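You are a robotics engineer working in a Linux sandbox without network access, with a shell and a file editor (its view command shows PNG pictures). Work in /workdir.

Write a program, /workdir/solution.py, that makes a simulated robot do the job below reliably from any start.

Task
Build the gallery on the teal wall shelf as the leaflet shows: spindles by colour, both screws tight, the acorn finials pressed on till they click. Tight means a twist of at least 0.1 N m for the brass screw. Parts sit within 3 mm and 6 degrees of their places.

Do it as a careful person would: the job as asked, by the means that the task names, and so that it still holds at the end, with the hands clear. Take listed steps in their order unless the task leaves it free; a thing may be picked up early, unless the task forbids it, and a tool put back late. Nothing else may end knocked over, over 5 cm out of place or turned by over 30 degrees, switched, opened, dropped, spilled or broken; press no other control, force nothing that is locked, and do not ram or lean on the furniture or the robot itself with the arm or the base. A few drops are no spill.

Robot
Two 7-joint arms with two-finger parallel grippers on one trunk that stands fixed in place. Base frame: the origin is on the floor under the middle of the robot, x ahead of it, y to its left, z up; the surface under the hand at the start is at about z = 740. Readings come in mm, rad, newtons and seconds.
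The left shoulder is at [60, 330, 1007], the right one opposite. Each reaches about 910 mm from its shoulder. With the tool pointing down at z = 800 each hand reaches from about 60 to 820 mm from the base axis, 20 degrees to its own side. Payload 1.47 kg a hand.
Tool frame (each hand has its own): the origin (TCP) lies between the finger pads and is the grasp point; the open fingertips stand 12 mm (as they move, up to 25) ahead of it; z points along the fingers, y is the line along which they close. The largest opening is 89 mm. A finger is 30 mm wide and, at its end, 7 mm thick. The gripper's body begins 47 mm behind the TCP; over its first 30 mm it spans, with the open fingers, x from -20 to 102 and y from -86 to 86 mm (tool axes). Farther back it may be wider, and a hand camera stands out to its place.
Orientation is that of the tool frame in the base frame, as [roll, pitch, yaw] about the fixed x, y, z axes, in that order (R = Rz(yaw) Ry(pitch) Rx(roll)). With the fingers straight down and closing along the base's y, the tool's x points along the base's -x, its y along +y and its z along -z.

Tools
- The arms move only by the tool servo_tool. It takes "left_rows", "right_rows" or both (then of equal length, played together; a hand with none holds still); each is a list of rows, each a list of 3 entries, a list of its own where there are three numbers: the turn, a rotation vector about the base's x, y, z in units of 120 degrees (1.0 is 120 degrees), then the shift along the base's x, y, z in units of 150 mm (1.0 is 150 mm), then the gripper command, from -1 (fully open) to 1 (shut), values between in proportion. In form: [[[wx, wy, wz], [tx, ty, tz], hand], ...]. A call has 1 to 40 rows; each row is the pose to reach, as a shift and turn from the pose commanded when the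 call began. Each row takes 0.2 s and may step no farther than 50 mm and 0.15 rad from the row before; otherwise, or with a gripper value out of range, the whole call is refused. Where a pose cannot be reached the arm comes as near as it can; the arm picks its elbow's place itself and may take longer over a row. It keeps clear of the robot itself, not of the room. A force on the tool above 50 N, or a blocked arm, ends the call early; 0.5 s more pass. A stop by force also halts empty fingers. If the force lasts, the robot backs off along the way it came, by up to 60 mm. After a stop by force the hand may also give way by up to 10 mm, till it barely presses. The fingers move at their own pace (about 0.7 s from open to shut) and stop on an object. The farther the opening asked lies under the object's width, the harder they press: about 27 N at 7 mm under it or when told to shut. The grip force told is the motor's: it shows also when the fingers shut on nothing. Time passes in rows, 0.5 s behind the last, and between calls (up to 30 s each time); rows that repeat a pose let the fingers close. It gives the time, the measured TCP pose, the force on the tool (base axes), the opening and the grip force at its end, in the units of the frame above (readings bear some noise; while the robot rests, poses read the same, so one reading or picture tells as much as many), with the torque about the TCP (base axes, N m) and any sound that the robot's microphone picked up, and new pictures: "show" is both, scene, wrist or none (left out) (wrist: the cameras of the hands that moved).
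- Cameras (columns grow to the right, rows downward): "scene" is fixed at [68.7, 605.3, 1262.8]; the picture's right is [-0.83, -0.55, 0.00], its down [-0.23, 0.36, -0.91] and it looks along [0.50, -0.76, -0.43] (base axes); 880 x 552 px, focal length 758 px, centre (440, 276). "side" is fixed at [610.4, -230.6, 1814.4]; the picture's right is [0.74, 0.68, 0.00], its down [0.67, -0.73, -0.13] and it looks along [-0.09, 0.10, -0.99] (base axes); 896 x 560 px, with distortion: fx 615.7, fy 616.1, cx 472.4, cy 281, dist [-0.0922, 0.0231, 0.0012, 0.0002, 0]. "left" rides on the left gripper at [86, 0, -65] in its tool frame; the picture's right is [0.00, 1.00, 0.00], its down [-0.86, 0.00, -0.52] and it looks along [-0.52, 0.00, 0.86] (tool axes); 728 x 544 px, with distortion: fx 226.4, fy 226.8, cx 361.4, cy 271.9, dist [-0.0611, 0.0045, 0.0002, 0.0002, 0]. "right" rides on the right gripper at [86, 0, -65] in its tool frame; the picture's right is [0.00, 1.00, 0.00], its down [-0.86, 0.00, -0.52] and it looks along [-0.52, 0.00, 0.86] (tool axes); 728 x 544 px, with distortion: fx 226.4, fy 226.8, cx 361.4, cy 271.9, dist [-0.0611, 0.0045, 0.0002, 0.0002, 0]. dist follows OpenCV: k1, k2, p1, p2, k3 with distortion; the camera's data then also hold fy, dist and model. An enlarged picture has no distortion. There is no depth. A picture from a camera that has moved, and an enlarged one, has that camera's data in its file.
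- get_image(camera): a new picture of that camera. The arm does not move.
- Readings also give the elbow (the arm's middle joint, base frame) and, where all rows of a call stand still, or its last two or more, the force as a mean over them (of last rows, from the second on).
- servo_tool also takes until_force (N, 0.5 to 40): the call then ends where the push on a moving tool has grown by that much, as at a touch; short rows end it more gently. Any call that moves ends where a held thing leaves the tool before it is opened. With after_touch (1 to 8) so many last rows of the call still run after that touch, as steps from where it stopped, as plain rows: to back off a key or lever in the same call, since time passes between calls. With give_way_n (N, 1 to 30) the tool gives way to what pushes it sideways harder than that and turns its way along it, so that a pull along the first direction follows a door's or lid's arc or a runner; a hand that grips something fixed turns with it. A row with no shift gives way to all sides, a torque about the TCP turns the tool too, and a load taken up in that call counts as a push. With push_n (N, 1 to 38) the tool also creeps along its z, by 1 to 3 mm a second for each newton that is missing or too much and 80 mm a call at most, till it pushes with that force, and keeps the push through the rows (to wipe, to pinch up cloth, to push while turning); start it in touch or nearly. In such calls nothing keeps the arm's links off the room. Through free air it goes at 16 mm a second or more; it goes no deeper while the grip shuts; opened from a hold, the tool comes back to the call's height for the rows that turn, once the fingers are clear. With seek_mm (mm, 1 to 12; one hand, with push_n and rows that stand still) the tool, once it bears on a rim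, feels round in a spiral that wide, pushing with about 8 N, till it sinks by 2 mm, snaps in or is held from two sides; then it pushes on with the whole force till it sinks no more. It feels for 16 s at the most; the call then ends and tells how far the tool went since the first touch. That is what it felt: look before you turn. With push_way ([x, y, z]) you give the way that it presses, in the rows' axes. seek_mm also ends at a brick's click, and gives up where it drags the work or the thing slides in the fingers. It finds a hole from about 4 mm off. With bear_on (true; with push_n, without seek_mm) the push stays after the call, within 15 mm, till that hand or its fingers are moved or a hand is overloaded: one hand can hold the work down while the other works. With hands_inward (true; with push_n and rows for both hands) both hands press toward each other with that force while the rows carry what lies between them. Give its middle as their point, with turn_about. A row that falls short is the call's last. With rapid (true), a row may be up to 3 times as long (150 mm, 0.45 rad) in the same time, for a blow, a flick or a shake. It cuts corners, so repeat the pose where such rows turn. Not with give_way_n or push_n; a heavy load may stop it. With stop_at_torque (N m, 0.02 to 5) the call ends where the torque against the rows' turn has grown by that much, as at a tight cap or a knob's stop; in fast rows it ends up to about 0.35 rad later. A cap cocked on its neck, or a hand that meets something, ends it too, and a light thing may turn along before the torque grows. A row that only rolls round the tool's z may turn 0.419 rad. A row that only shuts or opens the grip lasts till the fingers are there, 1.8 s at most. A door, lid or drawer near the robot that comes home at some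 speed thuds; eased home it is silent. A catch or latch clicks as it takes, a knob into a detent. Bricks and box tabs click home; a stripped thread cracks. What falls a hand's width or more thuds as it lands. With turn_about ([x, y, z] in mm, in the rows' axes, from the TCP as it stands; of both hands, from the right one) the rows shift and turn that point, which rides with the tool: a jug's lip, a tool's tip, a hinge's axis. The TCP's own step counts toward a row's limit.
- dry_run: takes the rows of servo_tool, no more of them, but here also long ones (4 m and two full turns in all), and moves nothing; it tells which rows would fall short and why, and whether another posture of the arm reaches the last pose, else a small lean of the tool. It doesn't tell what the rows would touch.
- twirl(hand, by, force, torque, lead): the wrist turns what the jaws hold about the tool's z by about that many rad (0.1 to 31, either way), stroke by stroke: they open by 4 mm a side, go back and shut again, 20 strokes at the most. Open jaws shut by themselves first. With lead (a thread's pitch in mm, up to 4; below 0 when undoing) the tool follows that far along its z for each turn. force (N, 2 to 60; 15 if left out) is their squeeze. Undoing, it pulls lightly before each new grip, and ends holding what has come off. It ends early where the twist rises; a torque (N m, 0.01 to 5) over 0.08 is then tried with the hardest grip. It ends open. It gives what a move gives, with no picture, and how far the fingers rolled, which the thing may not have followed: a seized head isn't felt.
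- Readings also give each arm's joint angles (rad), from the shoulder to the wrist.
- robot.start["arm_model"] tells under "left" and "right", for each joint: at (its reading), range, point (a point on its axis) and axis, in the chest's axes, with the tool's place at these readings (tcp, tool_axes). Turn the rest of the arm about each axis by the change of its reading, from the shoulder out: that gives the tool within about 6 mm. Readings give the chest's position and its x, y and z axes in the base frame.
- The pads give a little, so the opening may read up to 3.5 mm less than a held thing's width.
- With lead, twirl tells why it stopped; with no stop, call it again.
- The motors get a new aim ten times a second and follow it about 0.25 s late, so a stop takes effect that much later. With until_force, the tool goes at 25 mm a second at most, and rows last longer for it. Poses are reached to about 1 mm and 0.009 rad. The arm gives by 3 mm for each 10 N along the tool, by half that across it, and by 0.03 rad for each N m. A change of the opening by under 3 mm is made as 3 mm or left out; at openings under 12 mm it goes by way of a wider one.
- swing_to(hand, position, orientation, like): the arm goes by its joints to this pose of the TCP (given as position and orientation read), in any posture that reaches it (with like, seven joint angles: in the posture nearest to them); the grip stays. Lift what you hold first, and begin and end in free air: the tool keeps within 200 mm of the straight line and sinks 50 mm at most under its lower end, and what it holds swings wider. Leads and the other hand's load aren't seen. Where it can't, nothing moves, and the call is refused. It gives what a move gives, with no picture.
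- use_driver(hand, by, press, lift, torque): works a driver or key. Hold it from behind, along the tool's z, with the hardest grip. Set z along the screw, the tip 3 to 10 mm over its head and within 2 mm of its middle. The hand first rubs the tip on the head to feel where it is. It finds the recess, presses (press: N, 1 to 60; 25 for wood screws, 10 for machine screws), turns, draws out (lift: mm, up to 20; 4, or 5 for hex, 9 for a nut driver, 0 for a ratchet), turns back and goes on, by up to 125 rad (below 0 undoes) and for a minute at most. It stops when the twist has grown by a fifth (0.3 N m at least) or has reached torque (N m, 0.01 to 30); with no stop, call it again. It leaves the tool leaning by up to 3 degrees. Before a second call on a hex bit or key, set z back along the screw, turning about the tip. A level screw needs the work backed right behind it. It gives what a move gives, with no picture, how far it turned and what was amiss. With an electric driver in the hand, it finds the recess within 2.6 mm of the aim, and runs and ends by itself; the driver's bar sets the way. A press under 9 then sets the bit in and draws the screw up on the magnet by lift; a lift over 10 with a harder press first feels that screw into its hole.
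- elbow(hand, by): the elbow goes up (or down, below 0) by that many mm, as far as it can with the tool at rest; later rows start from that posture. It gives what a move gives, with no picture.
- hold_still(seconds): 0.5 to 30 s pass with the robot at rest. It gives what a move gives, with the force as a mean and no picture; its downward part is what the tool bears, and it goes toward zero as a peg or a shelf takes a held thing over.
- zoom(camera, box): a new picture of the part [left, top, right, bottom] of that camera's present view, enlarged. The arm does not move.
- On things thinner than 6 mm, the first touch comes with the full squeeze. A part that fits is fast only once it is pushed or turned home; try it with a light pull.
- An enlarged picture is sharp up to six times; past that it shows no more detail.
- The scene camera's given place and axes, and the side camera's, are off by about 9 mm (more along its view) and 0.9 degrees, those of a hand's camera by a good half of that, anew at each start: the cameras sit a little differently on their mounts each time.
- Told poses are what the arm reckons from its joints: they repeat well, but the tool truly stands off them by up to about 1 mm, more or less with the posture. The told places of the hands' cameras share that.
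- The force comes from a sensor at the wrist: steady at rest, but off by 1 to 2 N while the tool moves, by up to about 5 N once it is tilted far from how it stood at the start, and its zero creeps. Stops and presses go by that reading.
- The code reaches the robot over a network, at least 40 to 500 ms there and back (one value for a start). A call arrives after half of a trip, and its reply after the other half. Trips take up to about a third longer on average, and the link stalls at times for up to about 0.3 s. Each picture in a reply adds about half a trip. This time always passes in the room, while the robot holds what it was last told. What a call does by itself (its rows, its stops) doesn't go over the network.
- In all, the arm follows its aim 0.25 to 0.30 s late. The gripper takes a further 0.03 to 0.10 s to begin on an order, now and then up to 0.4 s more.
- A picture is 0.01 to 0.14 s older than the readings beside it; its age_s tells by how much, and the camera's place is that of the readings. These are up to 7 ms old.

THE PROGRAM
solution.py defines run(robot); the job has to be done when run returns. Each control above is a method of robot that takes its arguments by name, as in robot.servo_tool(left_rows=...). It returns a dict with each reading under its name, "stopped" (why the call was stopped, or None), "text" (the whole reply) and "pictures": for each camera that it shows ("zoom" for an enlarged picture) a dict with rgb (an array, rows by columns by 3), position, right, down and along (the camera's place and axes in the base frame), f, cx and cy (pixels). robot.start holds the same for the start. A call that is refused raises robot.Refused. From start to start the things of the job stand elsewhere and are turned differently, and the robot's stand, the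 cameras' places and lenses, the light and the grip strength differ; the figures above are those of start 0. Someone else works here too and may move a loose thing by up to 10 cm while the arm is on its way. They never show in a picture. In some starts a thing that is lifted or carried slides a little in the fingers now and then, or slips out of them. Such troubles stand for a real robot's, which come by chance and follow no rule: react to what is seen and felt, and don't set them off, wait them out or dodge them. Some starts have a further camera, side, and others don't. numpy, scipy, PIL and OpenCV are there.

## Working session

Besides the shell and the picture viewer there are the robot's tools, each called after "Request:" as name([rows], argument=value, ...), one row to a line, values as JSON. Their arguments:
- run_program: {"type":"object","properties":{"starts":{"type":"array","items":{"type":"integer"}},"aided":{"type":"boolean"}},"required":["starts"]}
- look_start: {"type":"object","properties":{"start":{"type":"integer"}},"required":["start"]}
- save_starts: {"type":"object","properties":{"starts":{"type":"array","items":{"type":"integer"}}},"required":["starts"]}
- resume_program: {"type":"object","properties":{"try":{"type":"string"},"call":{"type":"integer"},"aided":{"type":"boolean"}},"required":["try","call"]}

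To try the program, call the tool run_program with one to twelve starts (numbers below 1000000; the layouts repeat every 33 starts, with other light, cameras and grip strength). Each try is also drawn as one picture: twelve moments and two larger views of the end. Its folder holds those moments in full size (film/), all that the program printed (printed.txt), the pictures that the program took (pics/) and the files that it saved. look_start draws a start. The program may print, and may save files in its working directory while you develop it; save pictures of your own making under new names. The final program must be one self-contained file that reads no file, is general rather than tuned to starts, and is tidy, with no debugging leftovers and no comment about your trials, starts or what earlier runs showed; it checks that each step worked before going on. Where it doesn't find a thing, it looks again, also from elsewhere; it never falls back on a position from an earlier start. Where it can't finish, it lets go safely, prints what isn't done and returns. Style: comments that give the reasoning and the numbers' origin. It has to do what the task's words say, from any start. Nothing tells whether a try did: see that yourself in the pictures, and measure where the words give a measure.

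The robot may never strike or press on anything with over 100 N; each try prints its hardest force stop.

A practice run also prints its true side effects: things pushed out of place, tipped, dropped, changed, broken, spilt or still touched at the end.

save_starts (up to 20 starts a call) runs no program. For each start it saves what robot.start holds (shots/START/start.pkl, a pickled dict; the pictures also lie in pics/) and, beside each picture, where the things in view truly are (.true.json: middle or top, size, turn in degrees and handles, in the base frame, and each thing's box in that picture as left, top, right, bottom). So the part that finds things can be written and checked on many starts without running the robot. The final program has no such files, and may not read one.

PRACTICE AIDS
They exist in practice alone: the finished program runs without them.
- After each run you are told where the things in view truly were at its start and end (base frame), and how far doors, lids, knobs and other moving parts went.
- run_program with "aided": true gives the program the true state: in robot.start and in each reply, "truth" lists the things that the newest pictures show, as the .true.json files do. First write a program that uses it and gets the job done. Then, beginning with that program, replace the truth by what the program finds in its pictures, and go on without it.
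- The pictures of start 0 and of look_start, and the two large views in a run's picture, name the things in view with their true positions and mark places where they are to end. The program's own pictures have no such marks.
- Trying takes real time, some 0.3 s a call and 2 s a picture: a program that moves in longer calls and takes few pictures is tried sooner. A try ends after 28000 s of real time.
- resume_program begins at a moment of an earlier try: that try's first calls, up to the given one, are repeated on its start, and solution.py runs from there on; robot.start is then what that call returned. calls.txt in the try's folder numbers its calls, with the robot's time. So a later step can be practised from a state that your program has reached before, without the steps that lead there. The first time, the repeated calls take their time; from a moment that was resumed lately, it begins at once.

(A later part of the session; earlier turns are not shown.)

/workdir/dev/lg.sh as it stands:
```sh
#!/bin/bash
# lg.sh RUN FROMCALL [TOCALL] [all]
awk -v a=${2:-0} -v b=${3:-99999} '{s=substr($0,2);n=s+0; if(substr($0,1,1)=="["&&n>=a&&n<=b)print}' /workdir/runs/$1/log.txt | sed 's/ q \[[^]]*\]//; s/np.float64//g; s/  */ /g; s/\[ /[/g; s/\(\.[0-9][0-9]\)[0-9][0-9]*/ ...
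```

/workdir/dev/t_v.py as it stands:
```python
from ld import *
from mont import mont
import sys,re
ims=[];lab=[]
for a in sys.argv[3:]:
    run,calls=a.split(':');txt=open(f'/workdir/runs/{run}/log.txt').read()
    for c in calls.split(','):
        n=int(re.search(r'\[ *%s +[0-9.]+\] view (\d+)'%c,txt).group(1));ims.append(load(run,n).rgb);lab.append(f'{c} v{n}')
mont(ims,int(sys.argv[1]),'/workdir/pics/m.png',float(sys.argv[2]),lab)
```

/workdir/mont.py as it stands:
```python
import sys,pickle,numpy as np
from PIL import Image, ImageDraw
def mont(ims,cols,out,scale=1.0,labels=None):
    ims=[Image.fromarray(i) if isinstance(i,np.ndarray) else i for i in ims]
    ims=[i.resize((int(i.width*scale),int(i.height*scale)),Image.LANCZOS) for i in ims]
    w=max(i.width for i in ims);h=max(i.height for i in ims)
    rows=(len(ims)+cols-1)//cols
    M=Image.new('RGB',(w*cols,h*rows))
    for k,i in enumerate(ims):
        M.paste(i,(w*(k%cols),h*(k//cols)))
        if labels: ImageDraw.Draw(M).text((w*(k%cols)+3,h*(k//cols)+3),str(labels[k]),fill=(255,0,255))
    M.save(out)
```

Request:
run_program(starts=[0,2,3,4,5,6,7,8,9,10,11,13], aided=true)

```text
start 0: the program ran to its end; ended at 539 s after 291 calls; force stops 0; side effects: none; picture: runs/023_start0/film.png
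truly, at the start (base frame, mm): china ferrule middle [351.0, -122.0, 747.0], turned 119.0 degrees; blue spindle middle [465.0, 167.0, 796.0], turned -90.0 degrees; china ferrule middle [458.0, -439.0, 756.0], turned -36.0 degrees; orange spindle middle [535.0, 197.0, 796.0], turned -90.0 degrees; china ferrule middle [513.0, -405.0, 756.0], turned -167.0 degrees; yellow spindle middle [465.0, 222.0, 796.0], turned -90.0 degrees; china ferrule middle [380.0, -465.0, 756.0], turned 88.0 degrees; orange spindle middle [465.0, 112.0, 796.0], turned -90.0 degrees; china ferrule middle [360.0, -224.0, 752.0], turned -40.0 degrees; blue spindle middle [535.0, 142.0, 796.0], turned -90.0 degrees; oak gallery rail middle [440.0, -183.0, 757.0], turned 78.0 degrees; square post middle [539.0, 256.0, 791.0], turned -53.0 degrees; square post middle [688.0, 76.0, 791.0], turned 80.0 degrees; brass screw middle [609.0, -340.0, 753.0], turned -83.0 degrees; acorn finial middle [532.0, -553.0, 750.0], turned -176.0 degrees; brass screw middle [518.0, -449.0, 753.0], turned -68.0 degrees
truly, at the end (base frame, mm): china ferrule middle [558.0, -84.0, 773.0], turned -2.0 degrees; blue spindle middle [465.0, 167.0, 796.0], turned -90.0 degrees; china ferrule middle [558.0, -171.0, 773.0], turned 15.0 degrees; orange spindle middle [535.0, 197.0, 796.0], turned -90.0 degrees; china ferrule middle [558.0, -128.0, 773.0], turned 40.0 degrees; yellow spindle middle [465.0, 222.0, 796.0], turned -90.0 degrees; china ferrule middle [558.0, -215.0, 773.0], turned -124.0 degrees; orange spindle middle [465.0, 112.0, 796.0], turned -90.0 degrees; china ferrule middle [360.0, -224.0, 752.0], turned -40.0 degrees; blue spindle middle [535.0, 142.0, 796.0], turned -90.0 degrees; oak gallery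 rail middle [440.0, -183.0, 757.0], turned 78.0 degrees; square post middle [558.0, 7.0, 796.0], turned 180.0 degrees; square post middle [558.0, -263.0, 796.0], turned 90.0 degrees; brass screw middle [609.0, -340.0, 753.0], turned -83.0 degrees; acorn finial middle [532.0, -553.0, 750.0], turned -176.0 degrees; brass screw middle [518.0, -449.0, 753.0], turned -68.0 degrees
Setback: the ferrule is not under the fingers
Setback: the ferrule is not where it was
Setback: the ferrule is not where it was
Setback: the ferrule is not where it was
Setback: the ferrule is not where it was
Setback: the right hand did not arrive: out of reach
Setback: the right hand did not arrive: out of reach
Setback: the right hand did not arrive: out of reach
FAILED the right hand did not arrive: out of reach

start 2: the program ran to its end; ended at 1943 s after 978 calls; force stops 0; side effects: none; picture: runs/023_start2/film.png
truly, at the start (base frame, mm): china ferrule middle [628.0, -266.0, 756.0], turned -175.0 degrees; blue spindle middle [565.0, 317.0, 796.0], turned -90.0 degrees; china ferrule middle [454.0, -25.0, 750.0], turned 82.0 degrees; orange spindle middle [635.0, 347.0, 796.0], turned -90.0 degrees; china ferrule middle [644.0, -354.0, 756.0], turned -155.0 degrees; yellow spindle middle [565.0, 372.0, 796.0], turned -90.0 degrees; china ferrule middle [628.0, -201.0, 756.0], turned -155.0 degrees; orange spindle middle [565.0, 262.0, 796.0], turned -90.0 degrees; china ferrule middle [547.0, -408.0, 747.0], turned 6.0 degrees; blue spindle middle [635.0, 292.0, 796.0], turned -90.0 degrees; oak gallery rail middle [473.0, 168.0, 757.0], turned -91.0 degrees; square post middle [603.0, 110.0, 791.0], turned 5.0 degrees; square post middle [655.0,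 255.0, 791.0], turned -173.0 degrees; brass screw middle [592.0, -109.0, 753.0], turned 69.0 degrees; acorn finial middle [586.0, -303.0, 759.0], turned -156.0 degrees; brass screw middle [631.0, -158.0, 753.0], turned 37.0 degrees
truly, at the end (base frame, mm): china ferrule middle [658.0, 22.0, 773.0], turned -58.0 degrees; blue spindle middle [659.0, -66.0, 800.0], turned -31.0 degrees; china ferrule middle [658.0, 110.0, 773.0], turned -160.0 degrees; orange spindle middle [659.0, -22.0, 800.0], turned 173.0 degrees; china ferrule middle [658.0, -22.0, 773.0], turned -66.0 degrees; yellow spindle middle [659.0, 22.0, 800.0], turned 124.0 degrees; china ferrule middle [658.0, 66.0, 773.0], turned -147.0 degrees; orange spindle middle [659.0, 66.0, 800.0], turned -137.0 degrees; china ferrule middle [658.0, -66.0, 773.0], turned 93.0 degrees; blue spindle middle [659.0, 110.0, 800.0], turned -74.0 degrees; oak gallery rail middle [658.0, 22.0, 847.0], turned -90.0 degrees; square post middle [658.0, 158.0, 796.0], turned -3.0 degrees; square post middle [659.0, -112.0, 796.0], turned -92.0 degrees; brass screw middle [659.0, -112.0, 845.0], turned 149.0 degrees; acorn finial middle [658.0, -113.0, 870.0], turned 79.0 degrees; brass screw middle [658.0, 158.0, 845.0], turned 177.0 degrees
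Setback: the blue spindle is not where it was
Setback: a screw's head is not down on the rail
Setback: a screw's head is not down on the rail
Setback: a screw's head is not down on the rail
Setback: a screw's head is not down on the rail
Setback: a part has slipped out of the right hand
Setback: a screw's head is not down on the rail
Setback: a screw's head is not down on the rail
Setback: a screw's head is not down on the rail
Setback: the finial is not under the fingers
Setback: the finial is not where it was

start 3: the program ran to its end; ended at 528 s after 315 calls; force stops 0; side effects: none; picture: runs/023_start3/film.png
truly, at the start (base frame, mm): china ferrule middle [571.0, -373.0, 756.0], turned 161.0 degrees; blue spindle middle [515.0, 317.0, 796.0], turned -90.0 degrees; china ferrule middle [458.0, -398.0, 747.0], turned 12.0 degrees; orange spindle middle [585.0, 347.0, 796.0], turned -90.0 degrees; china ferrule middle [441.0, -61.0, 756.0], turned -88.0 degrees; yellow spindle middle [515.0, 372.0, 796.0], turned -90.0 degrees; china ferrule middle [425.0, 31.0, 756.0], turned 83.0 degrees; orange spindle middle [515.0, 262.0, 796.0], turned -90.0 degrees; china ferrule middle [448.0, -144.0, 756.0], turned -2.0 degrees; blue spindle middle [585.0, 292.0, 796.0], turned -90.0 degrees; oak gallery rail middle [526.0, 52.0, 757.0], turned 97.0 degrees; square post middle [700.0, 382.0, 791.0], turned 77.0 degrees; square post middle [550.0, 448.0, 782.0], turned -178.0 degrees; brass screw middle [664.0, -176.0, 753.0], turned -2.0 degrees; acorn finial middle [549.0, -312.0, 759.0], turned -60.0 degrees; brass screw middle [582.0, -235.0, 753.0], turned -85.0 degrees
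truly, at the end (base frame, mm): china ferrule middle [608.0, -22.0, 773.0], turned 67.0 degrees; blue spindle middle [515.0, 317.0, 796.0], turned -90.0 degrees; china ferrule middle [609.0, 22.0, 773.0], turned -164.0 degrees; orange spindle middle [585.0, 347.0, 796.0], turned -90.0 degrees; china ferrule middle [608.0, 110.0, 773.0], turned 161.0 degrees; yellow spindle middle [515.0, 372.0, 796.0], turned -90.0 degrees; china ferrule middle [425.0, 31.0, 756.0], turned 83.0 degrees; orange spindle middle [515.0, 262.0, 796.0], turned -90.0 degrees; china ferrule middle [608.0, -65.0, 773.0], turned 92.0 degrees; blue spindle middle [585.0, 292.0, 796.0], turned -90.0 degrees; oak gallery rail middle [526.0, 52.0, 757.0], turned 97.0 degrees; square post middle [608.0, -113.0, 796.0], turned 90.0 degrees; square post middle [608.0, 157.0, 796.0], turned 180.0 degrees; brass screw middle [664.0, -176.0, 753.0], turned -2.0 degrees; acorn finial middle [549.0, -312.0, 759.0], turned -60.0 degrees; brass screw middle [582.0, -235.0, 753.0], turned -85.0 degrees
Setback: the ferrule is not under the fingers
Setback: the ferrule is not under the fingers
Setback: the ferrule is not under the fingers
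Setback: the ferrule is not under the fingers
Setback: the ferrule is not under the fingers
Setback: the ferrule is not under the fingers
Setback: the ferrule is not under the fingers
Setback: the ferrule is not under the fingers
FAILED the ferrule is not under the fingers

start 4: the program ran to its end; ended at 1426 s after 855 calls; force stops 0; side effects: none; picture: runs/023_start4/film.png
truly, at the start (base frame, mm): china ferrule middle [557.0, -37.0, 756.0], turned -27.0 degrees; blue spindle middle [515.0, 317.0, 796.0], turned -90.0 degrees; china ferrule middle [432.0, -36.0, 756.0], turned 126.0 degrees; orange spindle middle [585.0, 347.0, 796.0], turned -90.0 degrees; china ferrule middle [443.0, -415.0, 747.0], turned -4.0 degrees; yellow spindle middle [515.0, 372.0, 796.0], turned -90.0 degrees; china ferrule middle [434.0, -142.0, 756.0], turned -98.0 degrees; orange spindle middle [515.0, 262.0, 796.0], turned -90.0 degrees; china ferrule middle [536.0, -127.0, 756.0], turned 178.0 degrees; blue spindle middle [585.0, 292.0, 796.0], turned -90.0 degrees; oak gallery rail middle [495.0, 22.0, 757.0], turned -90.0 degrees; square post middle [559.0, 226.0, 791.0], turned 167.0 degrees; square post middle [718.0, 386.0, 791.0], turned 82.0 degrees; brass screw middle [658.0, -188.0, 753.0], turned -18.0 degrees; acorn finial middle [626.0, -363.0, 759.0], turned 105.0 degrees; brass screw middle [588.0, -206.0, 753.0], turned -110.0 degrees
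truly, at the end (base frame, mm): china ferrule middle [609.0, 67.0, 773.0], turned 81.0 degrees; blue spindle middle [609.0, 111.0, 800.0], turned 94.0 degrees; china ferrule middle [609.0, 110.0, 773.0], turned -14.0 degrees; orange spindle middle [609.0, 67.0, 800.0], turned -72.0 degrees; china ferrule middle [609.0, -65.0, 773.0], turned -141.0 degrees; yellow spindle middle [609.0, 22.0, 800.0], turned 160.0 degrees; china ferrule middle [609.0, -21.0, 773.0], turned 97.0 degrees; orange spindle middle [609.0, -21.0, 800.0], turned -165.0 degrees; china ferrule middle [609.0, 22.0, 773.0], turned -92.0 degrees; blue spindle middle [609.0, -65.0, 800.0], turned 0.0 degrees; oak gallery rail middle [610.0, 23.0, 847.0], turned -90.0 degrees; square post middle [609.0, 158.0, 796.0], turned -92.0 degrees; square post middle [609.0, -112.0, 796.0], turned 90.0 degrees; brass screw middle [609.0, 158.0, 845.0], turned 171.0 degrees; acorn finial middle [610.0, 158.0, 870.0], turned 91.0 degrees; brass screw middle [609.0, -112.0, 850.0], turned 120.0 degrees
Setback: a screw's head is not down on the rail
Setback: a screw's head is not down on the rail
Setback: a screw's head is not down on the rail
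Setback: a screw's head is not down on the rail
Setback: a screw's head is not down on the rail
Setback: a screw's head is not down on the rail
Setback: a screw's head is not down on the rail
Setback: a screw's head is not down on the rail
Setback: the right hand did not arrive: out of reach

start 5: the program ran to its end; ended at 1464 s after 919 calls; force stops 0; side effects: none; picture: runs/023_start5/film.png
truly, at the start (base frame, mm): china ferrule middle [390.0, -162.0, 756.0], turned 30.0 degrees; blue spindle middle [465.0, 217.0, 796.0], turned -90.0 degrees; china ferrule middle [372.0, -94.0, 756.0], turned -166.0 degrees; orange spindle middle [535.0, 247.0, 796.0], turned -90.0 degrees; china ferrule middle [458.0, -435.0, 756.0], turned -54.0 degrees; yellow spindle middle [465.0, 272.0, 796.0], turned -90.0 degrees; china ferrule middle [495.0, -19.0, 756.0], turned -24.0 degrees; orange spindle middle [465.0, 162.0, 796.0], turned -90.0 degrees; china ferrule middle [587.0, -515.0, 747.0], turned 121.0 degrees; blue spindle middle [535.0, 192.0, 796.0], turned -90.0 degrees; oak gallery rail middle [445.0, -78.0, 757.0], turned -90.0 degrees; square post middle [565.0, 155.0, 791.0], turned -61.0 degrees; square post middle [474.0, 110.0, 791.0], turned 68.0 degrees; brass screw middle [526.0, -350.0, 753.0], turned -90.0 degrees; acorn finial middle [492.0, -512.0, 750.0], turned 83.0 degrees; brass screw middle [628.0, -381.0, 753.0], turned -107.0 degrees
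truly, at the end (base frame, mm): china ferrule middle [558.0, -165.0, 773.0], turned 0.0 degrees; blue spindle middle [558.0, 11.0, 800.0], turned 49.0 degrees; china ferrule middle [558.0, -77.0, 773.0], turned 159.0 degrees; orange spindle middle [558.0, -33.0, 800.0], turned -135.0 degrees; china ferrule middle [558.0, 10.0, 773.0], turned 108.0 degrees; yellow spindle middle [558.0, -77.0, 800.0], turned -124.0 degrees; china ferrule middle [558.0, -122.0, 773.0], turned -8.0 degrees; orange spindle middle [558.0, -121.0, 800.0], turned 4.0 degrees; china ferrule middle [558.0, -34.0, 773.0], turned -117.0 degrees; blue spindle middle [558.0, -165.0, 800.0], turned 153.0 degrees; oak gallery rail middle [558.0, -77.0, 847.0], turned -90.0 degrees; square post middle [558.0, 58.0, 796.0], turned 87.0 degrees; square post middle [558.0, -212.0, 796.0], turned 87.0 degrees; brass screw middle [558.0, 58.0, 845.0], turned 148.0 degrees; acorn finial middle [559.0, -212.0, 870.0], turned -180.0 degrees; brass screw middle [558.0, -212.0, 845.0], turned -132.0 degrees
Setback: the ferrule is not under the fingers
Setback: no free way for the right hand
Setback: no free way for the right hand
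Setback: no free way for the right hand
Setback: no free way for the right hand
Setback: no free way for the right hand

start 6: the program ran to its end; ended at 929 s after 487 calls; force stops 0; side effects: none; picture: runs/023_start6/film.png
truly, at the start (base frame, mm): china ferrule middle [486.0, 41.0, 756.0], turned -83.0 degrees; blue spindle middle [565.0, 367.0, 796.0], turned -90.0 degrees; china ferrule middle [453.0, 84.0, 747.0], turned -60.0 degrees; orange spindle middle [635.0, 397.0, 796.0], turned -90.0 degrees; china ferrule middle [484.0, -219.0, 756.0], turned 113.0 degrees; yellow spindle middle [565.0, 422.0, 796.0], turned -90.0 degrees; china ferrule middle [546.0, -365.0, 747.0], turned -174.0 degrees; orange spindle middle [565.0, 312.0, 796.0], turned -90.0 degrees; china ferrule middle [478.0, -164.0, 756.0], turned -163.0 degrees; blue spindle middle [635.0, 342.0, 796.0], turned -90.0 degrees; oak gallery rail middle [545.0, 72.0, 757.0], turned -90.0 degrees; square post middle [632.0, 268.0, 791.0], turned -92.0 degrees; square post middle [508.0, 296.0, 791.0], turned 168.0 degrees; brass screw middle [604.0, -115.0, 753.0], turned -180.0 degrees; acorn finial middle [603.0, -346.0, 750.0], turned 51.0 degrees; brass screw middle [726.0, -219.0, 753.0], turned 100.0 degrees
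truly, at the end (base frame, mm): china ferrule middle [659.0, 160.0, 773.0], turned 129.0 degrees; blue spindle middle [659.0, 161.0, 800.0], turned 80.0 degrees; china ferrule middle [659.0, 117.0, 773.0], turned 82.0 degrees; orange spindle middle [659.0, 28.0, 800.0], turned 62.0 degrees; china ferrule middle [658.0, 74.0, 773.0], turned -108.0 degrees; yellow spindle middle [558.0, 429.0, 821.0], turned -95.0 degrees; china ferrule middle [659.0, -15.0, 773.0], turned -64.0 degrees; orange spindle middle [659.0, 117.0, 800.0], turned 39.0 degrees; china ferrule middle [659.0, 29.0, 773.0], turned -136.0 degrees; blue spindle middle [658.0, -15.0, 800.0], turned -92.0 degrees; oak gallery rail middle [545.0, 72.0, 757.0], turned -90.0 degrees; square post middle [659.0, -62.0, 796.0], turned -90.0 degrees; square post middle [659.0, 208.0, 796.0], turned -90.0 degrees; brass screw middle [604.0, -115.0, 753.0], turned -180.0 degrees; acorn finial middle [603.0, -346.0, 750.0], turned 51.0 degrees; brass screw middle [726.0, -219.0, 753.0], turned 100.0 degrees
Setback: the yellow spindle does not go in
Setback: the yellow spindle is not where it was
Setback: no part can be gripped
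Setback: no part can be gripped
Setback: no part can be gripped
Setback: no part can be gripped
Setback: no part can be gripped
Setback: no part can be gripped
FAILED no part can be gripped

start 7: the program ran to its end; ended at 973 s after 624 calls; force stops 0; side effects: none; picture: runs/023_start7/film.png
truly, at the start (base frame, mm): china ferrule middle [482.0, -503.0, 756.0], turned -170.0 degrees; blue spindle middle [565.0, 167.0, 796.0], turned -90.0 degrees; china ferrule middle [524.0, -302.0, 756.0], turned -138.0 degrees; orange spindle middle [635.0, 197.0, 796.0], turned -90.0 degrees; china ferrule middle [670.0, -563.0, 747.0], turned 108.0 degrees; yellow spindle middle [565.0, 222.0, 796.0], turned -90.0 degrees; china ferrule middle [795.0, -204.0, 756.0], turned -53.0 degrees; orange spindle middle [565.0, 112.0, 796.0], turned -90.0 degrees; china ferrule middle [500.0, -420.0, 756.0], turned 141.0 degrees; blue spindle middle [635.0, 142.0, 796.0], turned -90.0 degrees; oak gallery rail middle [561.0, -96.0, 757.0], turned -104.0 degrees; square post middle [500.0, 133.0, 791.0], turned 44.0 degrees; square post middle [718.0, 297.0, 782.0], turned 45.0 degrees; brass screw middle [728.0, -352.0, 753.0], turned -85.0 degrees; acorn finial middle [640.0, -479.0, 759.0], turned 170.0 degrees; brass screw middle [722.0, -424.0, 753.0], turned -37.0 degrees
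truly, at the end (base frame, mm): china ferrule middle [659.0, -84.0, 773.0], turned 111.0 degrees; blue spindle middle [659.0, -40.0, 800.0], turned 156.0 degrees; china ferrule middle [659.0, -216.0, 773.0], turned -96.0 degrees; orange spindle middle [659.0, -84.0, 800.0], turned -157.0 degrees; china ferrule middle [659.0, -127.0, 773.0], turned 154.0 degrees; yellow spindle middle [659.0, -128.0, 800.0], turned -145.0 degrees; china ferrule middle [659.0, -40.0, 773.0], turned -160.0 degrees; orange spindle middle [659.0, -172.0, 800.0], turned -118.0 degrees; china ferrule middle [659.0, -172.0, 773.0], turned -176.0 degrees; blue spindle middle [659.0, -216.0, 800.0], turned -40.0 degrees; oak gallery rail middle [614.0, -275.0, 772.0], turned -52.0 degrees; square post middle [658.0, -263.0, 796.0], turned 0.0 degrees; square post middle [659.0, 7.0, 796.0], turned -179.0 degrees; brass screw middle [659.0, 7.0, 851.0], turned -147.0 degrees; acorn finial middle [640.0, -479.0, 759.0], turned 170.0 degrees; brass screw middle [658.0, -263.0, 851.0], turned -134.0 degrees
Setback: the ferrule is not under the fingers
Setback: the screw is not under the fingers
Setback: the fingertips did not find the rail
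Setback: the fingertips did not find the rail
Setback: the fingertips did not find the rail
Setback: the fingertips did not find the rail
Setback: the fingertips did not find the rail
Setback: the fingertips did not find the rail
Setback: the fingertips did not find the rail
Setback: the fingertips did not find the rail
FAILED the fingertips did not find the rail

start 8: the program ran to its end; ended at 862 s after 435 calls; force stops 0; side effects: none; picture: runs/023_start8/film.png
truly, at the start (base frame, mm): china ferrule middle [422.0, -111.0, 756.0], turned -103.0 degrees; blue spindle middle [515.0, 317.0, 796.0], turned -90.0 degrees; china ferrule middle [640.0, -324.0, 756.0], turned 173.0 degrees; orange spindle middle [585.0, 347.0, 796.0], turned -90.0 degrees; china ferrule middle [406.0, -227.0, 750.0], turned -87.0 degrees; yellow spindle middle [515.0, 372.0, 796.0], turned -90.0 degrees; china ferrule middle [538.0, -115.0, 756.0], turned -134.0 degrees; orange spindle middle [515.0, 262.0, 796.0], turned -90.0 degrees; china ferrule middle [507.0, -257.0, 756.0], turned -15.0 degrees; blue spindle middle [585.0, 292.0, 796.0], turned -90.0 degrees; oak gallery rail middle [502.0, 74.0, 757.0], turned -96.0 degrees; square post middle [486.0, 453.0, 782.0], turned 71.0 degrees; square post middle [683.0, 397.0, 791.0], turned 84.0 degrees; brass screw middle [567.0, -154.0, 753.0], turned 99.0 degrees; acorn finial middle [562.0, -368.0, 759.0], turned 4.0 degrees; brass screw middle [653.0, -267.0, 753.0], turned -76.0 degrees
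truly, at the end (base frame, mm): china ferrule middle [608.0, 110.0, 773.0], turned 162.0 degrees; blue spindle middle [515.0, 317.0, 796.0], turned -90.0 degrees; china ferrule middle [608.0, 22.0, 773.0], turned -166.0 degrees; orange spindle middle [609.0, 66.0, 800.0], turned -41.0 degrees; china ferrule middle [609.0, 66.0, 773.0], turned 153.0 degrees; yellow spindle middle [608.0, 22.0, 800.0], turned -125.0 degrees; china ferrule middle [608.0, -22.0, 773.0], turned 151.0 degrees; orange spindle middle [608.0, -22.0, 800.0], turned -62.0 degrees; china ferrule middle [608.0, -65.0, 773.0], turned 96.0 degrees; blue spindle middle [608.0, 110.0, 800.0], turned 72.0 degrees; oak gallery rail middle [502.0, 74.0, 757.0], turned -96.0 degrees; square post middle [608.0, 157.0, 796.0], turned 90.0 degrees; square post middle [609.0, -113.0, 796.0], turned 90.0 degrees; brass screw middle [567.0, -154.0, 753.0], turned 99.0 degrees; acorn finial middle [562.0, -368.0, 759.0], turned 4.0 degrees; brass screw middle [653.0, -267.0, 753.0], turned -76.0 degrees
Setback: the blue spindle is not where it was
Setback: the blue spindle is not where it was
Setback: the blue spindle is not where it was
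Setback: the blue spindle is not where it was
Setback: the blue spindle is not where it was
Setback: the blue spindle is not where it was
Setback: the blue spindle is not where it was
Setback: the blue spindle is not where it was
FAILED the blue spindle is not where it was

start 9: the program ran to its end; ended at 1882 s after 1085 calls; force stops 0; side effects: none; picture: runs/023_start9/film.png
truly, at the start (base frame, mm): china ferrule middle [444.0, -336.0, 752.0], turned 37.0 degrees; blue spindle middle [515.0, 367.0, 796.0], turned -90.0 degrees; china ferrule middle [534.0, -298.0, 756.0], turned -140.0 degrees; orange spindle middle [585.0, 397.0, 796.0], turned -90.0 degrees; china ferrule middle [673.0, -191.0, 756.0], turned 130.0 degrees; yellow spindle middle [515.0, 422.0, 796.0], turned -90.0 degrees; china ferrule middle [556.0, 63.0, 756.0], turned 77.0 degrees; orange spindle middle [515.0, 312.0, 796.0], turned -90.0 degrees; china ferrule middle [514.0, -15.0, 756.0], turned 134.0 degrees; blue spindle middle [585.0, 342.0, 796.0], turned -90.0 degrees; oak gallery rail middle [473.0, 86.0, 757.0], turned -90.0 degrees; square post middle [553.0, 459.0, 791.0], turned 13.0 degrees; square post middle [632.0, 288.0, 791.0], turned -136.0 degrees; brass screw middle [764.0, -161.0, 744.0], turned -157.0 degrees; acorn finial middle [605.0, -263.0, 763.0], turned -90.0 degrees; brass screw middle [620.0, -198.0, 762.0], turned -90.0 degrees
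truly, at the end (base frame, mm): china ferrule middle [609.0, 72.0, 773.0], turned 154.0 degrees; blue spindle middle [609.0, -16.0, 800.0], turned -180.0 degrees; china ferrule middle [609.0, -15.0, 773.0], turned -74.0 degrees; orange spindle middle [609.0, 116.0, 800.0], turned 161.0 degrees; china ferrule middle [609.0, 28.0, 773.0], turned -157.0 degrees; yellow spindle middle [609.0, 72.0, 800.0], turned 103.0 degrees; china ferrule middle [609.0, 160.0, 773.0], turned -8.0 degrees; orange spindle middle [609.0, 28.0, 800.0], turned 129.0 degrees; china ferrule middle [609.0, 116.0, 773.0], turned 171.0 degrees; blue spindle middle [609.0, 160.0, 800.0], turned -126.0 degrees; oak gallery rail middle [609.0, 72.0, 847.0], turned 90.0 degrees; square post middle [609.0, 207.0, 796.0], turned -3.0 degrees; square post middle [609.0, -63.0, 796.0], turned 177.0 degrees; brass screw middle [609.0, -63.0, 845.0], turned -134.0 degrees; acorn finial middle [608.0, -63.0, 870.0], turned -145.0 degrees; brass screw middle [609.0, 207.0, 845.0], turned -63.0 degrees
Setback: the screw is not where it was
Setback: the screw is not where it was
Setback: the screw is not where it was
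Setback: the screw is not where it was
Setback: a screw's head is not down on the rail
Setback: a screw's head is not down on the rail
Setback: a screw's head is not down on the rail
Setback: a screw's head is not down on the rail
Setback: a screw's head is not down on the rail
Setback: a screw's head is not down on the rail
Setback: a screw's head is not down on the rail
Setback: a screw's head is not down on the rail

start 10: the program ran to its end; ended at 2138 s after 1431 calls; force stops 0; side effects: none; picture: runs/023_start10/film.png
truly, at the start (base frame, mm): china ferrule middle [479.0, -416.0, 756.0], turned -128.0 degrees; blue spindle middle [565.0, 217.0, 796.0], turned -90.0 degrees; china ferrule middle [586.0, -74.0, 756.0], turned 48.0 degrees; orange spindle middle [635.0, 247.0, 796.0], turned -90.0 degrees; china ferrule middle [568.0, -512.0, 747.0], turned 141.0 degrees; yellow spindle middle [565.0, 272.0, 796.0], turned -90.0 degrees; china ferrule middle [643.0, -508.0, 747.0], turned 128.0 degrees; orange spindle middle [565.0, 162.0, 796.0], turned -90.0 degrees; china ferrule middle [498.0, -485.0, 752.0], turned 123.0 degrees; blue spindle middle [635.0, 192.0, 796.0], turned -90.0 degrees; oak gallery rail middle [545.0, -78.0, 757.0], turned -90.0 degrees; square post middle [675.0, 353.0, 782.0], turned -33.0 degrees; square post middle [633.0, 139.0, 791.0], turned -121.0 degrees; brass screw middle [592.0, -250.0, 753.0], turned 168.0 degrees; acorn finial middle [660.0, -384.0, 759.0], turned -131.0 degrees; brass screw middle [608.0, -293.0, 753.0], turned -31.0 degrees
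truly, at the end (base frame, mm): china ferrule middle [662.0, -120.0, 773.0], turned 78.0 degrees; blue spindle middle [662.0, 11.0, 800.0], turned 31.0 degrees; china ferrule middle [662.0, -76.0, 773.0], turned -30.0 degrees; orange spindle middle [662.0, -120.0, 800.0], turned -150.0 degrees; china ferrule middle [663.0, -164.0, 773.0], turned -35.0 degrees; yellow spindle middle [662.0, -76.0, 800.0], turned 76.0 degrees; china ferrule middle [662.0, -32.0, 773.0], turned -91.0 degrees; orange spindle middle [662.0, -32.0, 800.0], turned -45.0 degrees; china ferrule middle [662.0, 11.0, 773.0], turned -52.0 degrees; blue spindle middle [662.0, -164.0, 800.0], turned -45.0 degrees; oak gallery rail middle [662.0, -77.0, 847.0], turned 90.0 degrees; square post middle [662.0, -211.0, 796.0], turned -93.0 degrees; square post middle [662.0, 58.0, 796.0], turned -180.0 degrees; brass screw middle [662.0, 58.0, 851.0], turned -148.0 degrees; acorn finial middle [622.0, -204.0, 759.0], turned 81.0 degrees; brass screw middle [662.0, -211.0, 845.0], turned 107.0 degrees
Setback: the post does not go in
Setback: the ferrule does not go in
Setback: the ferrule does not go in
Setback: the ferrule does not go in
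Setback: a screw's head is not down on the rail
Setback: a screw's head is not down on the rail
Setback: a screw's head is not down on the rail
Setback: a screw's head is not down on the rail
Setback: a screw's head is not down on the rail
Setback: a part has slipped out of the right hand
Setback: a screw's head is not down on the rail
Setback: a screw's head is not down on the rail
Setback: a finial does not click
Setback: the right hand did not arrive: out of reach
Setback: the right hand did not arrive: out of reach
Setback: the right hand did not arrive: out of reach
Setback: the right hand did not arrive: out of reach
Setback: the right hand did not arrive: out of reach
Setback: the right hand did not arrive: out of reach
Setback: the right hand did not arrive: out of reach
FAILED the right hand did not arrive: out of reach

start 11: the program ran to its end; ended at 1296 s after 708 calls; force stops 0; side effects: none; picture: runs/023_start11/film.png
truly, at the start (base frame, mm): china ferrule middle [766.0, -223.0, 747.0], turned 54.0 degrees; blue spindle middle [515.0, 167.0, 796.0], turned -90.0 degrees; china ferrule middle [582.0, -377.0, 756.0], turned -108.0 degrees; orange spindle middle [585.0, 197.0, 796.0], turned -90.0 degrees; china ferrule middle [536.0, -488.0, 756.0], turned -152.0 degrees; yellow spindle middle [515.0, 222.0, 796.0], turned -90.0 degrees; china ferrule middle [401.0, -376.0, 747.0], turned -19.0 degrees; orange spindle middle [515.0, 112.0, 796.0], turned -90.0 degrees; china ferrule middle [410.0, -436.0, 750.0], turned -97.0 degrees; blue spindle middle [585.0, 142.0, 796.0], turned -90.0 degrees; oak gallery rail middle [477.0, -167.0, 757.0], turned 116.0 degrees; square post middle [530.0, 267.0, 791.0], turned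 174.0 degrees; square post middle [761.0, 70.0, 782.0], turned -15.0 degrees; brass screw middle [568.0, -341.0, 753.0], turned -95.0 degrees; acorn finial middle [531.0, -398.0, 759.0], turned -147.0 degrees; brass screw middle [664.0, -383.0, 753.0], turned -33.0 degrees
truly, at the end (base frame, mm): china ferrule middle [609.0, -84.0, 773.0], turned 67.0 degrees; blue spindle middle [609.0, -40.0, 800.0], turned 51.0 degrees; china ferrule middle [609.0, -172.0, 773.0], turned 32.0 degrees; orange spindle middle [609.0, -84.0, 800.0], turned -176.0 degrees; china ferrule middle [609.0, -215.0, 773.0], turned 170.0 degrees; yellow spindle middle [609.0, -128.0, 800.0], turned -153.0 degrees; china ferrule middle [609.0, -127.0, 773.0], turned -129.0 degrees; orange spindle middle [609.0, -172.0, 800.0], turned -90.0 degrees; china ferrule middle [609.0, -40.0, 773.0], turned 123.0 degrees; blue spindle middle [609.0, -216.0, 800.0], turned -37.0 degrees; oak gallery rail middle [610.0, -128.0, 847.0], turned 90.0 degrees; square post middle [609.0, 7.0, 796.0], turned -90.0 degrees; square post middle [609.0, -263.0, 796.0], turned -180.0 degrees; brass screw middle [568.0, -341.0, 753.0], turned -95.0 degrees; acorn finial middle [531.0, -398.0, 759.0], turned -147.0 degrees; brass screw middle [485.0, -4.0, 753.0], turned 174.0 degrees
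Setback: a part has slipped out of the left hand
Setback: no free way for the right hand
Setback: no free way for the right hand
Setback: the rail is not under the fingers
Setback: the rail does not go in
Setback: the rail is not under the fingers
Setback: the screw is not where it was
Setback: the screw is not where it was
Setback: the screw is not where it was
Setback: the screw is not where it was
Setback: the screw is not where it was
Setback: the screw is not where it was
Setback: the screw is not where it was
Setback: the screw is not where it was
FAILED the screw is not where it was

start 13: the program ran to its end; ended at 1898 s after 1444 calls; force stops 0; side effects: none; picture: runs/023_start13/film.png
truly, at the start (base frame, mm): china ferrule middle [650.0, -273.0, 756.0], turned 22.0 degrees; blue spindle middle [515.0, 217.0, 796.0], turned -90.0 degrees; china ferrule middle [408.0, -53.0, 747.0], turned 61.0 degrees; orange spindle middle [585.0, 247.0, 796.0], turned -90.0 degrees; china ferrule middle [470.0, -147.0, 756.0], turned -20.0 degrees; yellow spindle middle [515.0, 272.0, 796.0], turned -90.0 degrees; china ferrule middle [557.0, -356.0, 756.0], turned 77.0 degrees; orange spindle middle [515.0, 162.0, 796.0], turned -90.0 degrees; china ferrule middle [555.0, -454.0, 756.0], turned 159.0 degrees; blue spindle middle [585.0, 192.0, 796.0], turned -90.0 degrees; oak gallery rail middle [517.0, -37.0, 757.0], turned 93.0 degrees; square post middle [731.0, 145.0, 791.0], turned -28.0 degrees; square post middle [679.0, 342.0, 782.0], turned 43.0 degrees; brass screw middle [578.0, -268.0, 753.0], turned 173.0 degrees; acorn finial middle [598.0, -520.0, 750.0], turned -101.0 degrees; brass screw middle [620.0, -348.0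, 762.0], turned -90.0 degrees
truly, at the end (base frame, mm): china ferrule middle [607.0, 10.0, 773.0], turned -90.0 degrees; blue spindle middle [607.0, 10.0, 800.0], turned 164.0 degrees; china ferrule middle [607.0, -34.0, 773.0], turned 54.0 degrees; orange spindle middle [608.0, -122.0, 800.0], turned -155.0 degrees; china ferrule middle [607.0, -78.0, 773.0], turned 54.0 degrees; yellow spindle middle [608.0, -79.0, 800.0], turned -165.0 degrees; china ferrule middle [609.0, -166.0, 773.0], turned 44.0 degrees; orange spindle middle [607.0, -34.0, 800.0], turned -165.0 degrees; china ferrule middle [608.0, -122.0, 773.0], turned -119.0 degrees; blue spindle middle [608.0, -166.0, 800.0], turned -157.0 degrees; oak gallery rail middle [607.0, -79.0, 847.0], turned -89.0 degrees; square post middle [609.0, -213.0, 796.0], turned -94.0 degrees; square post middle [608.0, 57.0, 796.0], turned 0.0 degrees; brass screw middle [655.0, 44.0, 773.0], turned -102.0 degrees; acorn finial middle [598.0, -520.0, 750.0], turned -101.0 degrees; brass screw middle [609.0, -213.0, 845.0], turned 126.0 degrees
Setback: the ferrule is not under the fingers
Setback: a screw does not run down
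Setback: a screw does not run down
Setback: a screw does not run down
Setback: a screw does not run down
Setback: a screw does not run down
Setback: a screw does not run down
Setback: a screw does not run down
Setback: a screw does not run down
FAILED a screw does not run down
```

```bash
cd /workdir; for s in 0 3 8; do echo == $s; W=170 dev/lg.sh 023_start$s 0 2000 | grep -E "TROUBLE|inspect|approach|search| plan " | tail -22 | head -15; done
```

```text
== 0
145 plan right Hold 1.7 [457.99 -438.54 778.7 ] yaw -125 tilt 0 34 -> [557.68 -171.77 766.19] yaw -75 tilt 0
149 approach [458.04 -438.6 755.86] [-0. 0. 1.] 1.0 0.41
175 inspect ferrule [578.37 -445.03 756.25] [-0. -0. 1.] [1. 101.57 0.9 ] moved [0.18 -0.05 0.05]
175 plan right Hold 1.7 [578.34 -445.03 778.7 ] yaw -74 tilt 0 34 -> [557.67 -127.77 766.19] yaw 135 tilt 0
179 approach [578.17 -445.17 755.8 ] [0. -0. 1.] 1.0 0.51
201 inspect ferrule [350.8 -121.78 747.21] [-0. 0. 1.] [1. 141.65 0. ] moved [0.06 -0.01 0.02]
201 plan right Hold 1.8 [346.3 -121.78 769.66] yaw 180 tilt -0 34 -> [557.66 -83.77 766.19] yaw 60 tilt 0
205 approach [350.81 -121.86 747.36] [-0. 0. 1.] 0.99 0.17
229 TROUBLE the ferrule is not where it was
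236 inspect ferrule [379.9 -464.8 756.24] [-0. -0. 1.] [1. 113.2 0.89] moved [4.24 1.16 9.03]
236 plan right Hold 1.7 [379.9 -464.8 778.68] yaw -60 tilt 0 34 -> [557.69 -215.77 766.19] yaw 90 tilt 0
240 approach [379.99 -464.73 756.38] [-0. -0. 1.] 1.0 0.19
265 TROUBLE the ferrule is not where it was
268 TROUBLE the ferrule is not where it was
273 search ferrule [360.15 -223.8 752.12] 0
== 3
270 approach [424.35 30.51 749.52] [0.04 0.03 1. ] 0.45 0.84
270 TROUBLE the ferrule is not under the fingers
275 inspect ferrule [424.27 31.14 749.57] [0.04 0.03 1. ] [0.72 123.86 0.6 ] moved [-0.08 0.63 0.05]
275 plan left Hold 2.5 [425.38 32. 774.97] yaw -141 tilt 3 34 -> [607.81 66.18 765.98] yaw 120 tilt 0
279 approach [424.43 30.57 749.46] [0.06 0.04 1. ] 0.45 0.64
279 TROUBLE the ferrule is not under the fingers
284 inspect ferrule [424.23 31.3 749.51] [0.06 0.04 1. ] [0.71 127.93 0.53] moved [-0.21 0.72 0.05]
284 plan left Hold 2.5 [424.51 31.49 775. ] yaw -143 tilt 4 34 -> [607.81 66.18 765.98] yaw 120 tilt 0
288 approach [424.53 30.71 749.48] [0.06 0.03 1. ] 0.47 0.72
288 TROUBLE the ferrule is not under the fingers
293 inspect ferrule [424.34 30.82 749.53] [0.06 0.04 1. ] [0.75 122.43 0.51] moved [-0.19 0.11 0.05]
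293 plan left Hold 2.5 [425.78 31.75 774.92] yaw -147 tilt 4 34 -> [607.81 66.18 765.98] yaw 120 tilt 0
297 approach [424.43 30.48 749.38] [0.04 0.05 1. ] 0.48 0.50
297 TROUBLE the ferrule is not under the fingers
302 inspect ferrule [424.58 30.64 749.41] [0.04 0.05 1. ] [0.68 112.76 0.53] moved [0.15 0.16 0.04]
== 8
353 plan left Hold 0.4 [514.53 261.87 809.18] yaw -118 tilt 0 30 -> [606.8 -22.07 754.69] yaw -90 tilt 0
357 approach [514.44 261.94 795.11] [0. 0. 1.] 0.97 0.46
378 TROUBLE the blue spindle is not where it was
381 search blue spindle [514.57 316.99 795.33] 0
384 search blue spindle [446.98 292.02 748.69] 1
387 TROUBLE the blue spindle is not where it was
390 search blue spindle [514.66 316.9 795.38] 0
393 search blue spindle [446.98 292.02 748.69] 1
396 TROUBLE the blue spindle is not where it was
399 search blue spindle [514.76 317.12 795.39] 0
402 search blue spindle [446.98 292.02 748.69] 1
405 TROUBLE the blue spindle is not where it was
408 search blue spindle [514.48 316.81 795.37] 1
411 TROUBLE the blue spindle is not where it was
414 search blue spindle [514.42 316.89 795.39] 0
```

```bash
cd /workdir; for s in 9 11 2; do echo == $s; W=150 dev/lg.sh 023_start$s 0 2000 | grep -E "TROUBLE.*where it was|search" | head -4; done; cd dev; python3 t_v.py 3 0.62 023_start0:229,265 023_start3:273,279 023_start8:378,387
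```

```text
== 9
431 TROUBLE the screw is not where it was
513 search screw [485.28 -2.44 753.06] 0
516 search screw [447.55 -17.23 750.39] 0
519 search screw [607.55 -17.27 750.39] 0
== 11
636 TROUBLE the screw is not where it was
657 TROUBLE the screw is not where it was
660 TROUBLE the screw is not where it was
663 search screw [568.35 -342.3 753.3 ] 0
== 2
271 TROUBLE the blue spindle is not where it was
807 search screwdriver [770. -315.5 749.16] 1
943 TROUBLE the finial is not where it was
```

View /workdir/pics/m.png

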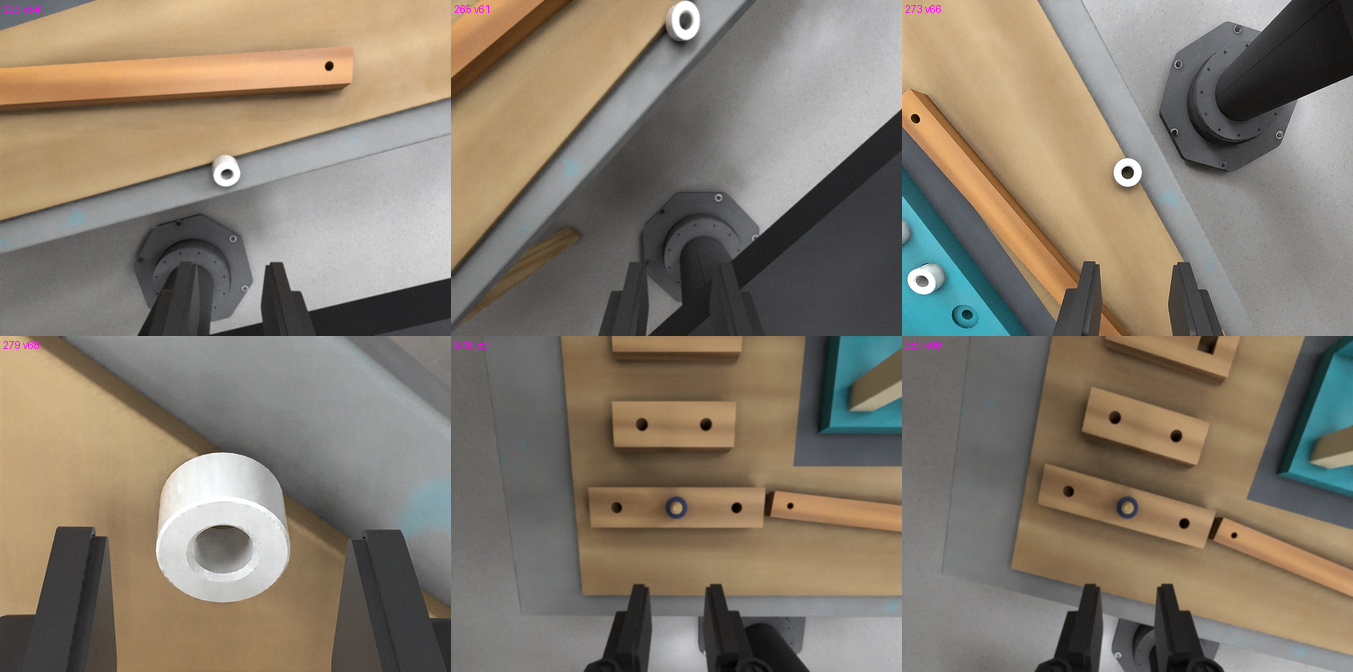

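```bash
cd /workdir; for s in 7 13 10 6 4; do echo == $s; W=150 dev/lg.sh 023_start$s 0 2000 | grep -E "TROUBLE|INSERTED|SEATED" | awk '/INSERTED/{a=$0;next} /SEATED/{if($4<0.85)print a "  ||  " $0;next} {print}' | cut -c1-190 | head -12; done; echo; for s in 0 2 3 4 5 6 7 8 9 10 11 13; do grep -h "SEATED" runs/023_start$s/log.txt; done | sed 's/.*SEATED? //; s/ spindle//; s/\[.*//' | awk '{a[$1]=a[$1] " " $2} END{for(k in a)print k, a[k]}'
```

```text
== 7
252 TROUBLE the ferrule is not under the fingers
278 INSERTED ferrule [0.63 0.64 -3.91] [-0.6 -0.3 1.4] None  ||  282 SEATED? ferrule 0.84 155 [0.2 1.09 2.15] [4.8 0.4 -0.37]
467 INSERTED rail [-1.26 -0.38 -5.12] [-0.8 0.4 3.2] None  ||  471 SEATED? rail 0.58 715 [-0.49 0.01 2.54] [1.75 -0.5 0.48]
482 TROUBLE the screw is not under the fingers
582 TROUBLE the fingertips did not find the rail
588 TROUBLE the fingertips did not find the rail
594 TROUBLE the fingertips did not find the rail
600 TROUBLE the fingertips did not find the rail
606 TROUBLE the fingertips did not find the rail
612 TROUBLE the fingertips did not find the rail
618 TROUBLE the fingertips did not find the rail
624 TROUBLE the fingertips did not find the rail
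== 13
165 TROUBLE the ferrule is not under the fingers
507 INSERTED screw [0.48 -0.55 -1.69] [1.6 -0.5 3.9] None  ||  511 SEATED? screw 0.17 65 [0.82 -0.45 1.07] [0.74 1.24 -0.01]
723 TROUBLE a screw does not run down
826 TROUBLE a screw does not run down
929 TROUBLE a screw does not run down
1032 TROUBLE a screw does not run down
1135 TROUBLE a screw does not run down
1238 TROUBLE a screw does not run down
1341 TROUBLE a screw does not run down
1444 TROUBLE a screw does not run down
== 10
202 TROUBLE the post does not go in
463 TROUBLE the ferrule does not go in
562 TROUBLE the ferrule does not go in
663 TROUBLE the ferrule does not go in
685 INSERTED ferrule [0.26 0.02 -4.65] [-0.8 0.8 0.3] None  ||  689 SEATED? ferrule 0.47 149 [-0.56 0.82 1.01] [-1.06 -0.29 0. ]
1091 TROUBLE a screw's head is not down on the rail
1114 TROUBLE a screw's head is not down on the rail
1137 TROUBLE a screw's head is not down on the rail
1160 TROUBLE a screw's head is not down on the rail
1183 TROUBLE a screw's head is not down on the rail
1200 TROUBLE a part has slipped out of the right hand
1226 TROUBLE a screw's head is not down on the rail
== 6
431 TROUBLE the yellow spindle does not go in
434 TROUBLE the yellow spindle is not where it was
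487 TROUBLE no part can be gripped
487 TROUBLE no part can be gripped
487 TROUBLE no part can be gripped
487 TROUBLE no part can be gripped
487 TROUBLE no part can be gripped
487 TROUBLE no part can be gripped
== 4
639 TROUBLE a screw's head is not down on the rail
660 TROUBLE a screw's head is not down on the rail
681 TROUBLE a screw's head is not down on the rail
702 TROUBLE a screw's head is not down on the rail
723 TROUBLE a screw's head is not down on the rail
745 TROUBLE a screw's head is not down on the rail
767 TROUBLE a screw's head is not down on the rail
788 TROUBLE a screw's head is not down on the rail
855 TROUBLE the right hand did not arrive: out of reach

orange  0.98 0.99 0.97 0.98 0.98 0.99 1.00 0.97 0.99 0.99 0.98 0.98 0.98 0.99 0.99 0.97 0.99 1.00 0.99 0.98
finial  0.99 1.00 0.99 0.99 1.00 0.98 1.00 1.00 0.38 1.00 0.26
rail  0.99 0.98 0.95 0.58 0.99 0.98 1.00 0.98
yellow  0.99 0.99 0.99 0.98 0.99 0.99 0.99 0.99 0.99
ferrule  1.00 1.00 1.00 0.98 1.00 1.00 0.99 0.95 0.98 0.99 0.98 0.98 0.99 0.99 0.96 0.97 0.98 0.98 1.00 1.00 1.00 1.00 0.99 1.00 1.00 0.97 1.00 1.00 1.00 1.00 0.98 0.99 0.84 0.99 0.98 0.99 0.99 0.96 1.00 0.99 0.97 0.99 1.00 0.99 0.99 1.00 0.98 0.47 0.99 0.99 0.98 0.95 0.98 0.98 0.99 1.00 0.99 0.99
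screw  0.94 0.93 0.97 0.94 0.95 0.94 0.95 0.95 0.92 0.94 0.93 0.98 0.94 0.17
post  0.97 0.90 1.00 1.00 1.00 1.00 1.00 1.00 1.00 1.00 1.00 1.00 1.00 1.00 1.00 1.00 1.00 0.96 1.00 1.00 1.00 0.89 0.97 0.97
blue  0.99 0.98 0.99 0.99 1.00 0.98 0.55 0.99 0.99 0.99 0.99 0.99 0.99 0.99 0.98 0.99 0.65 0.99 0.99
```

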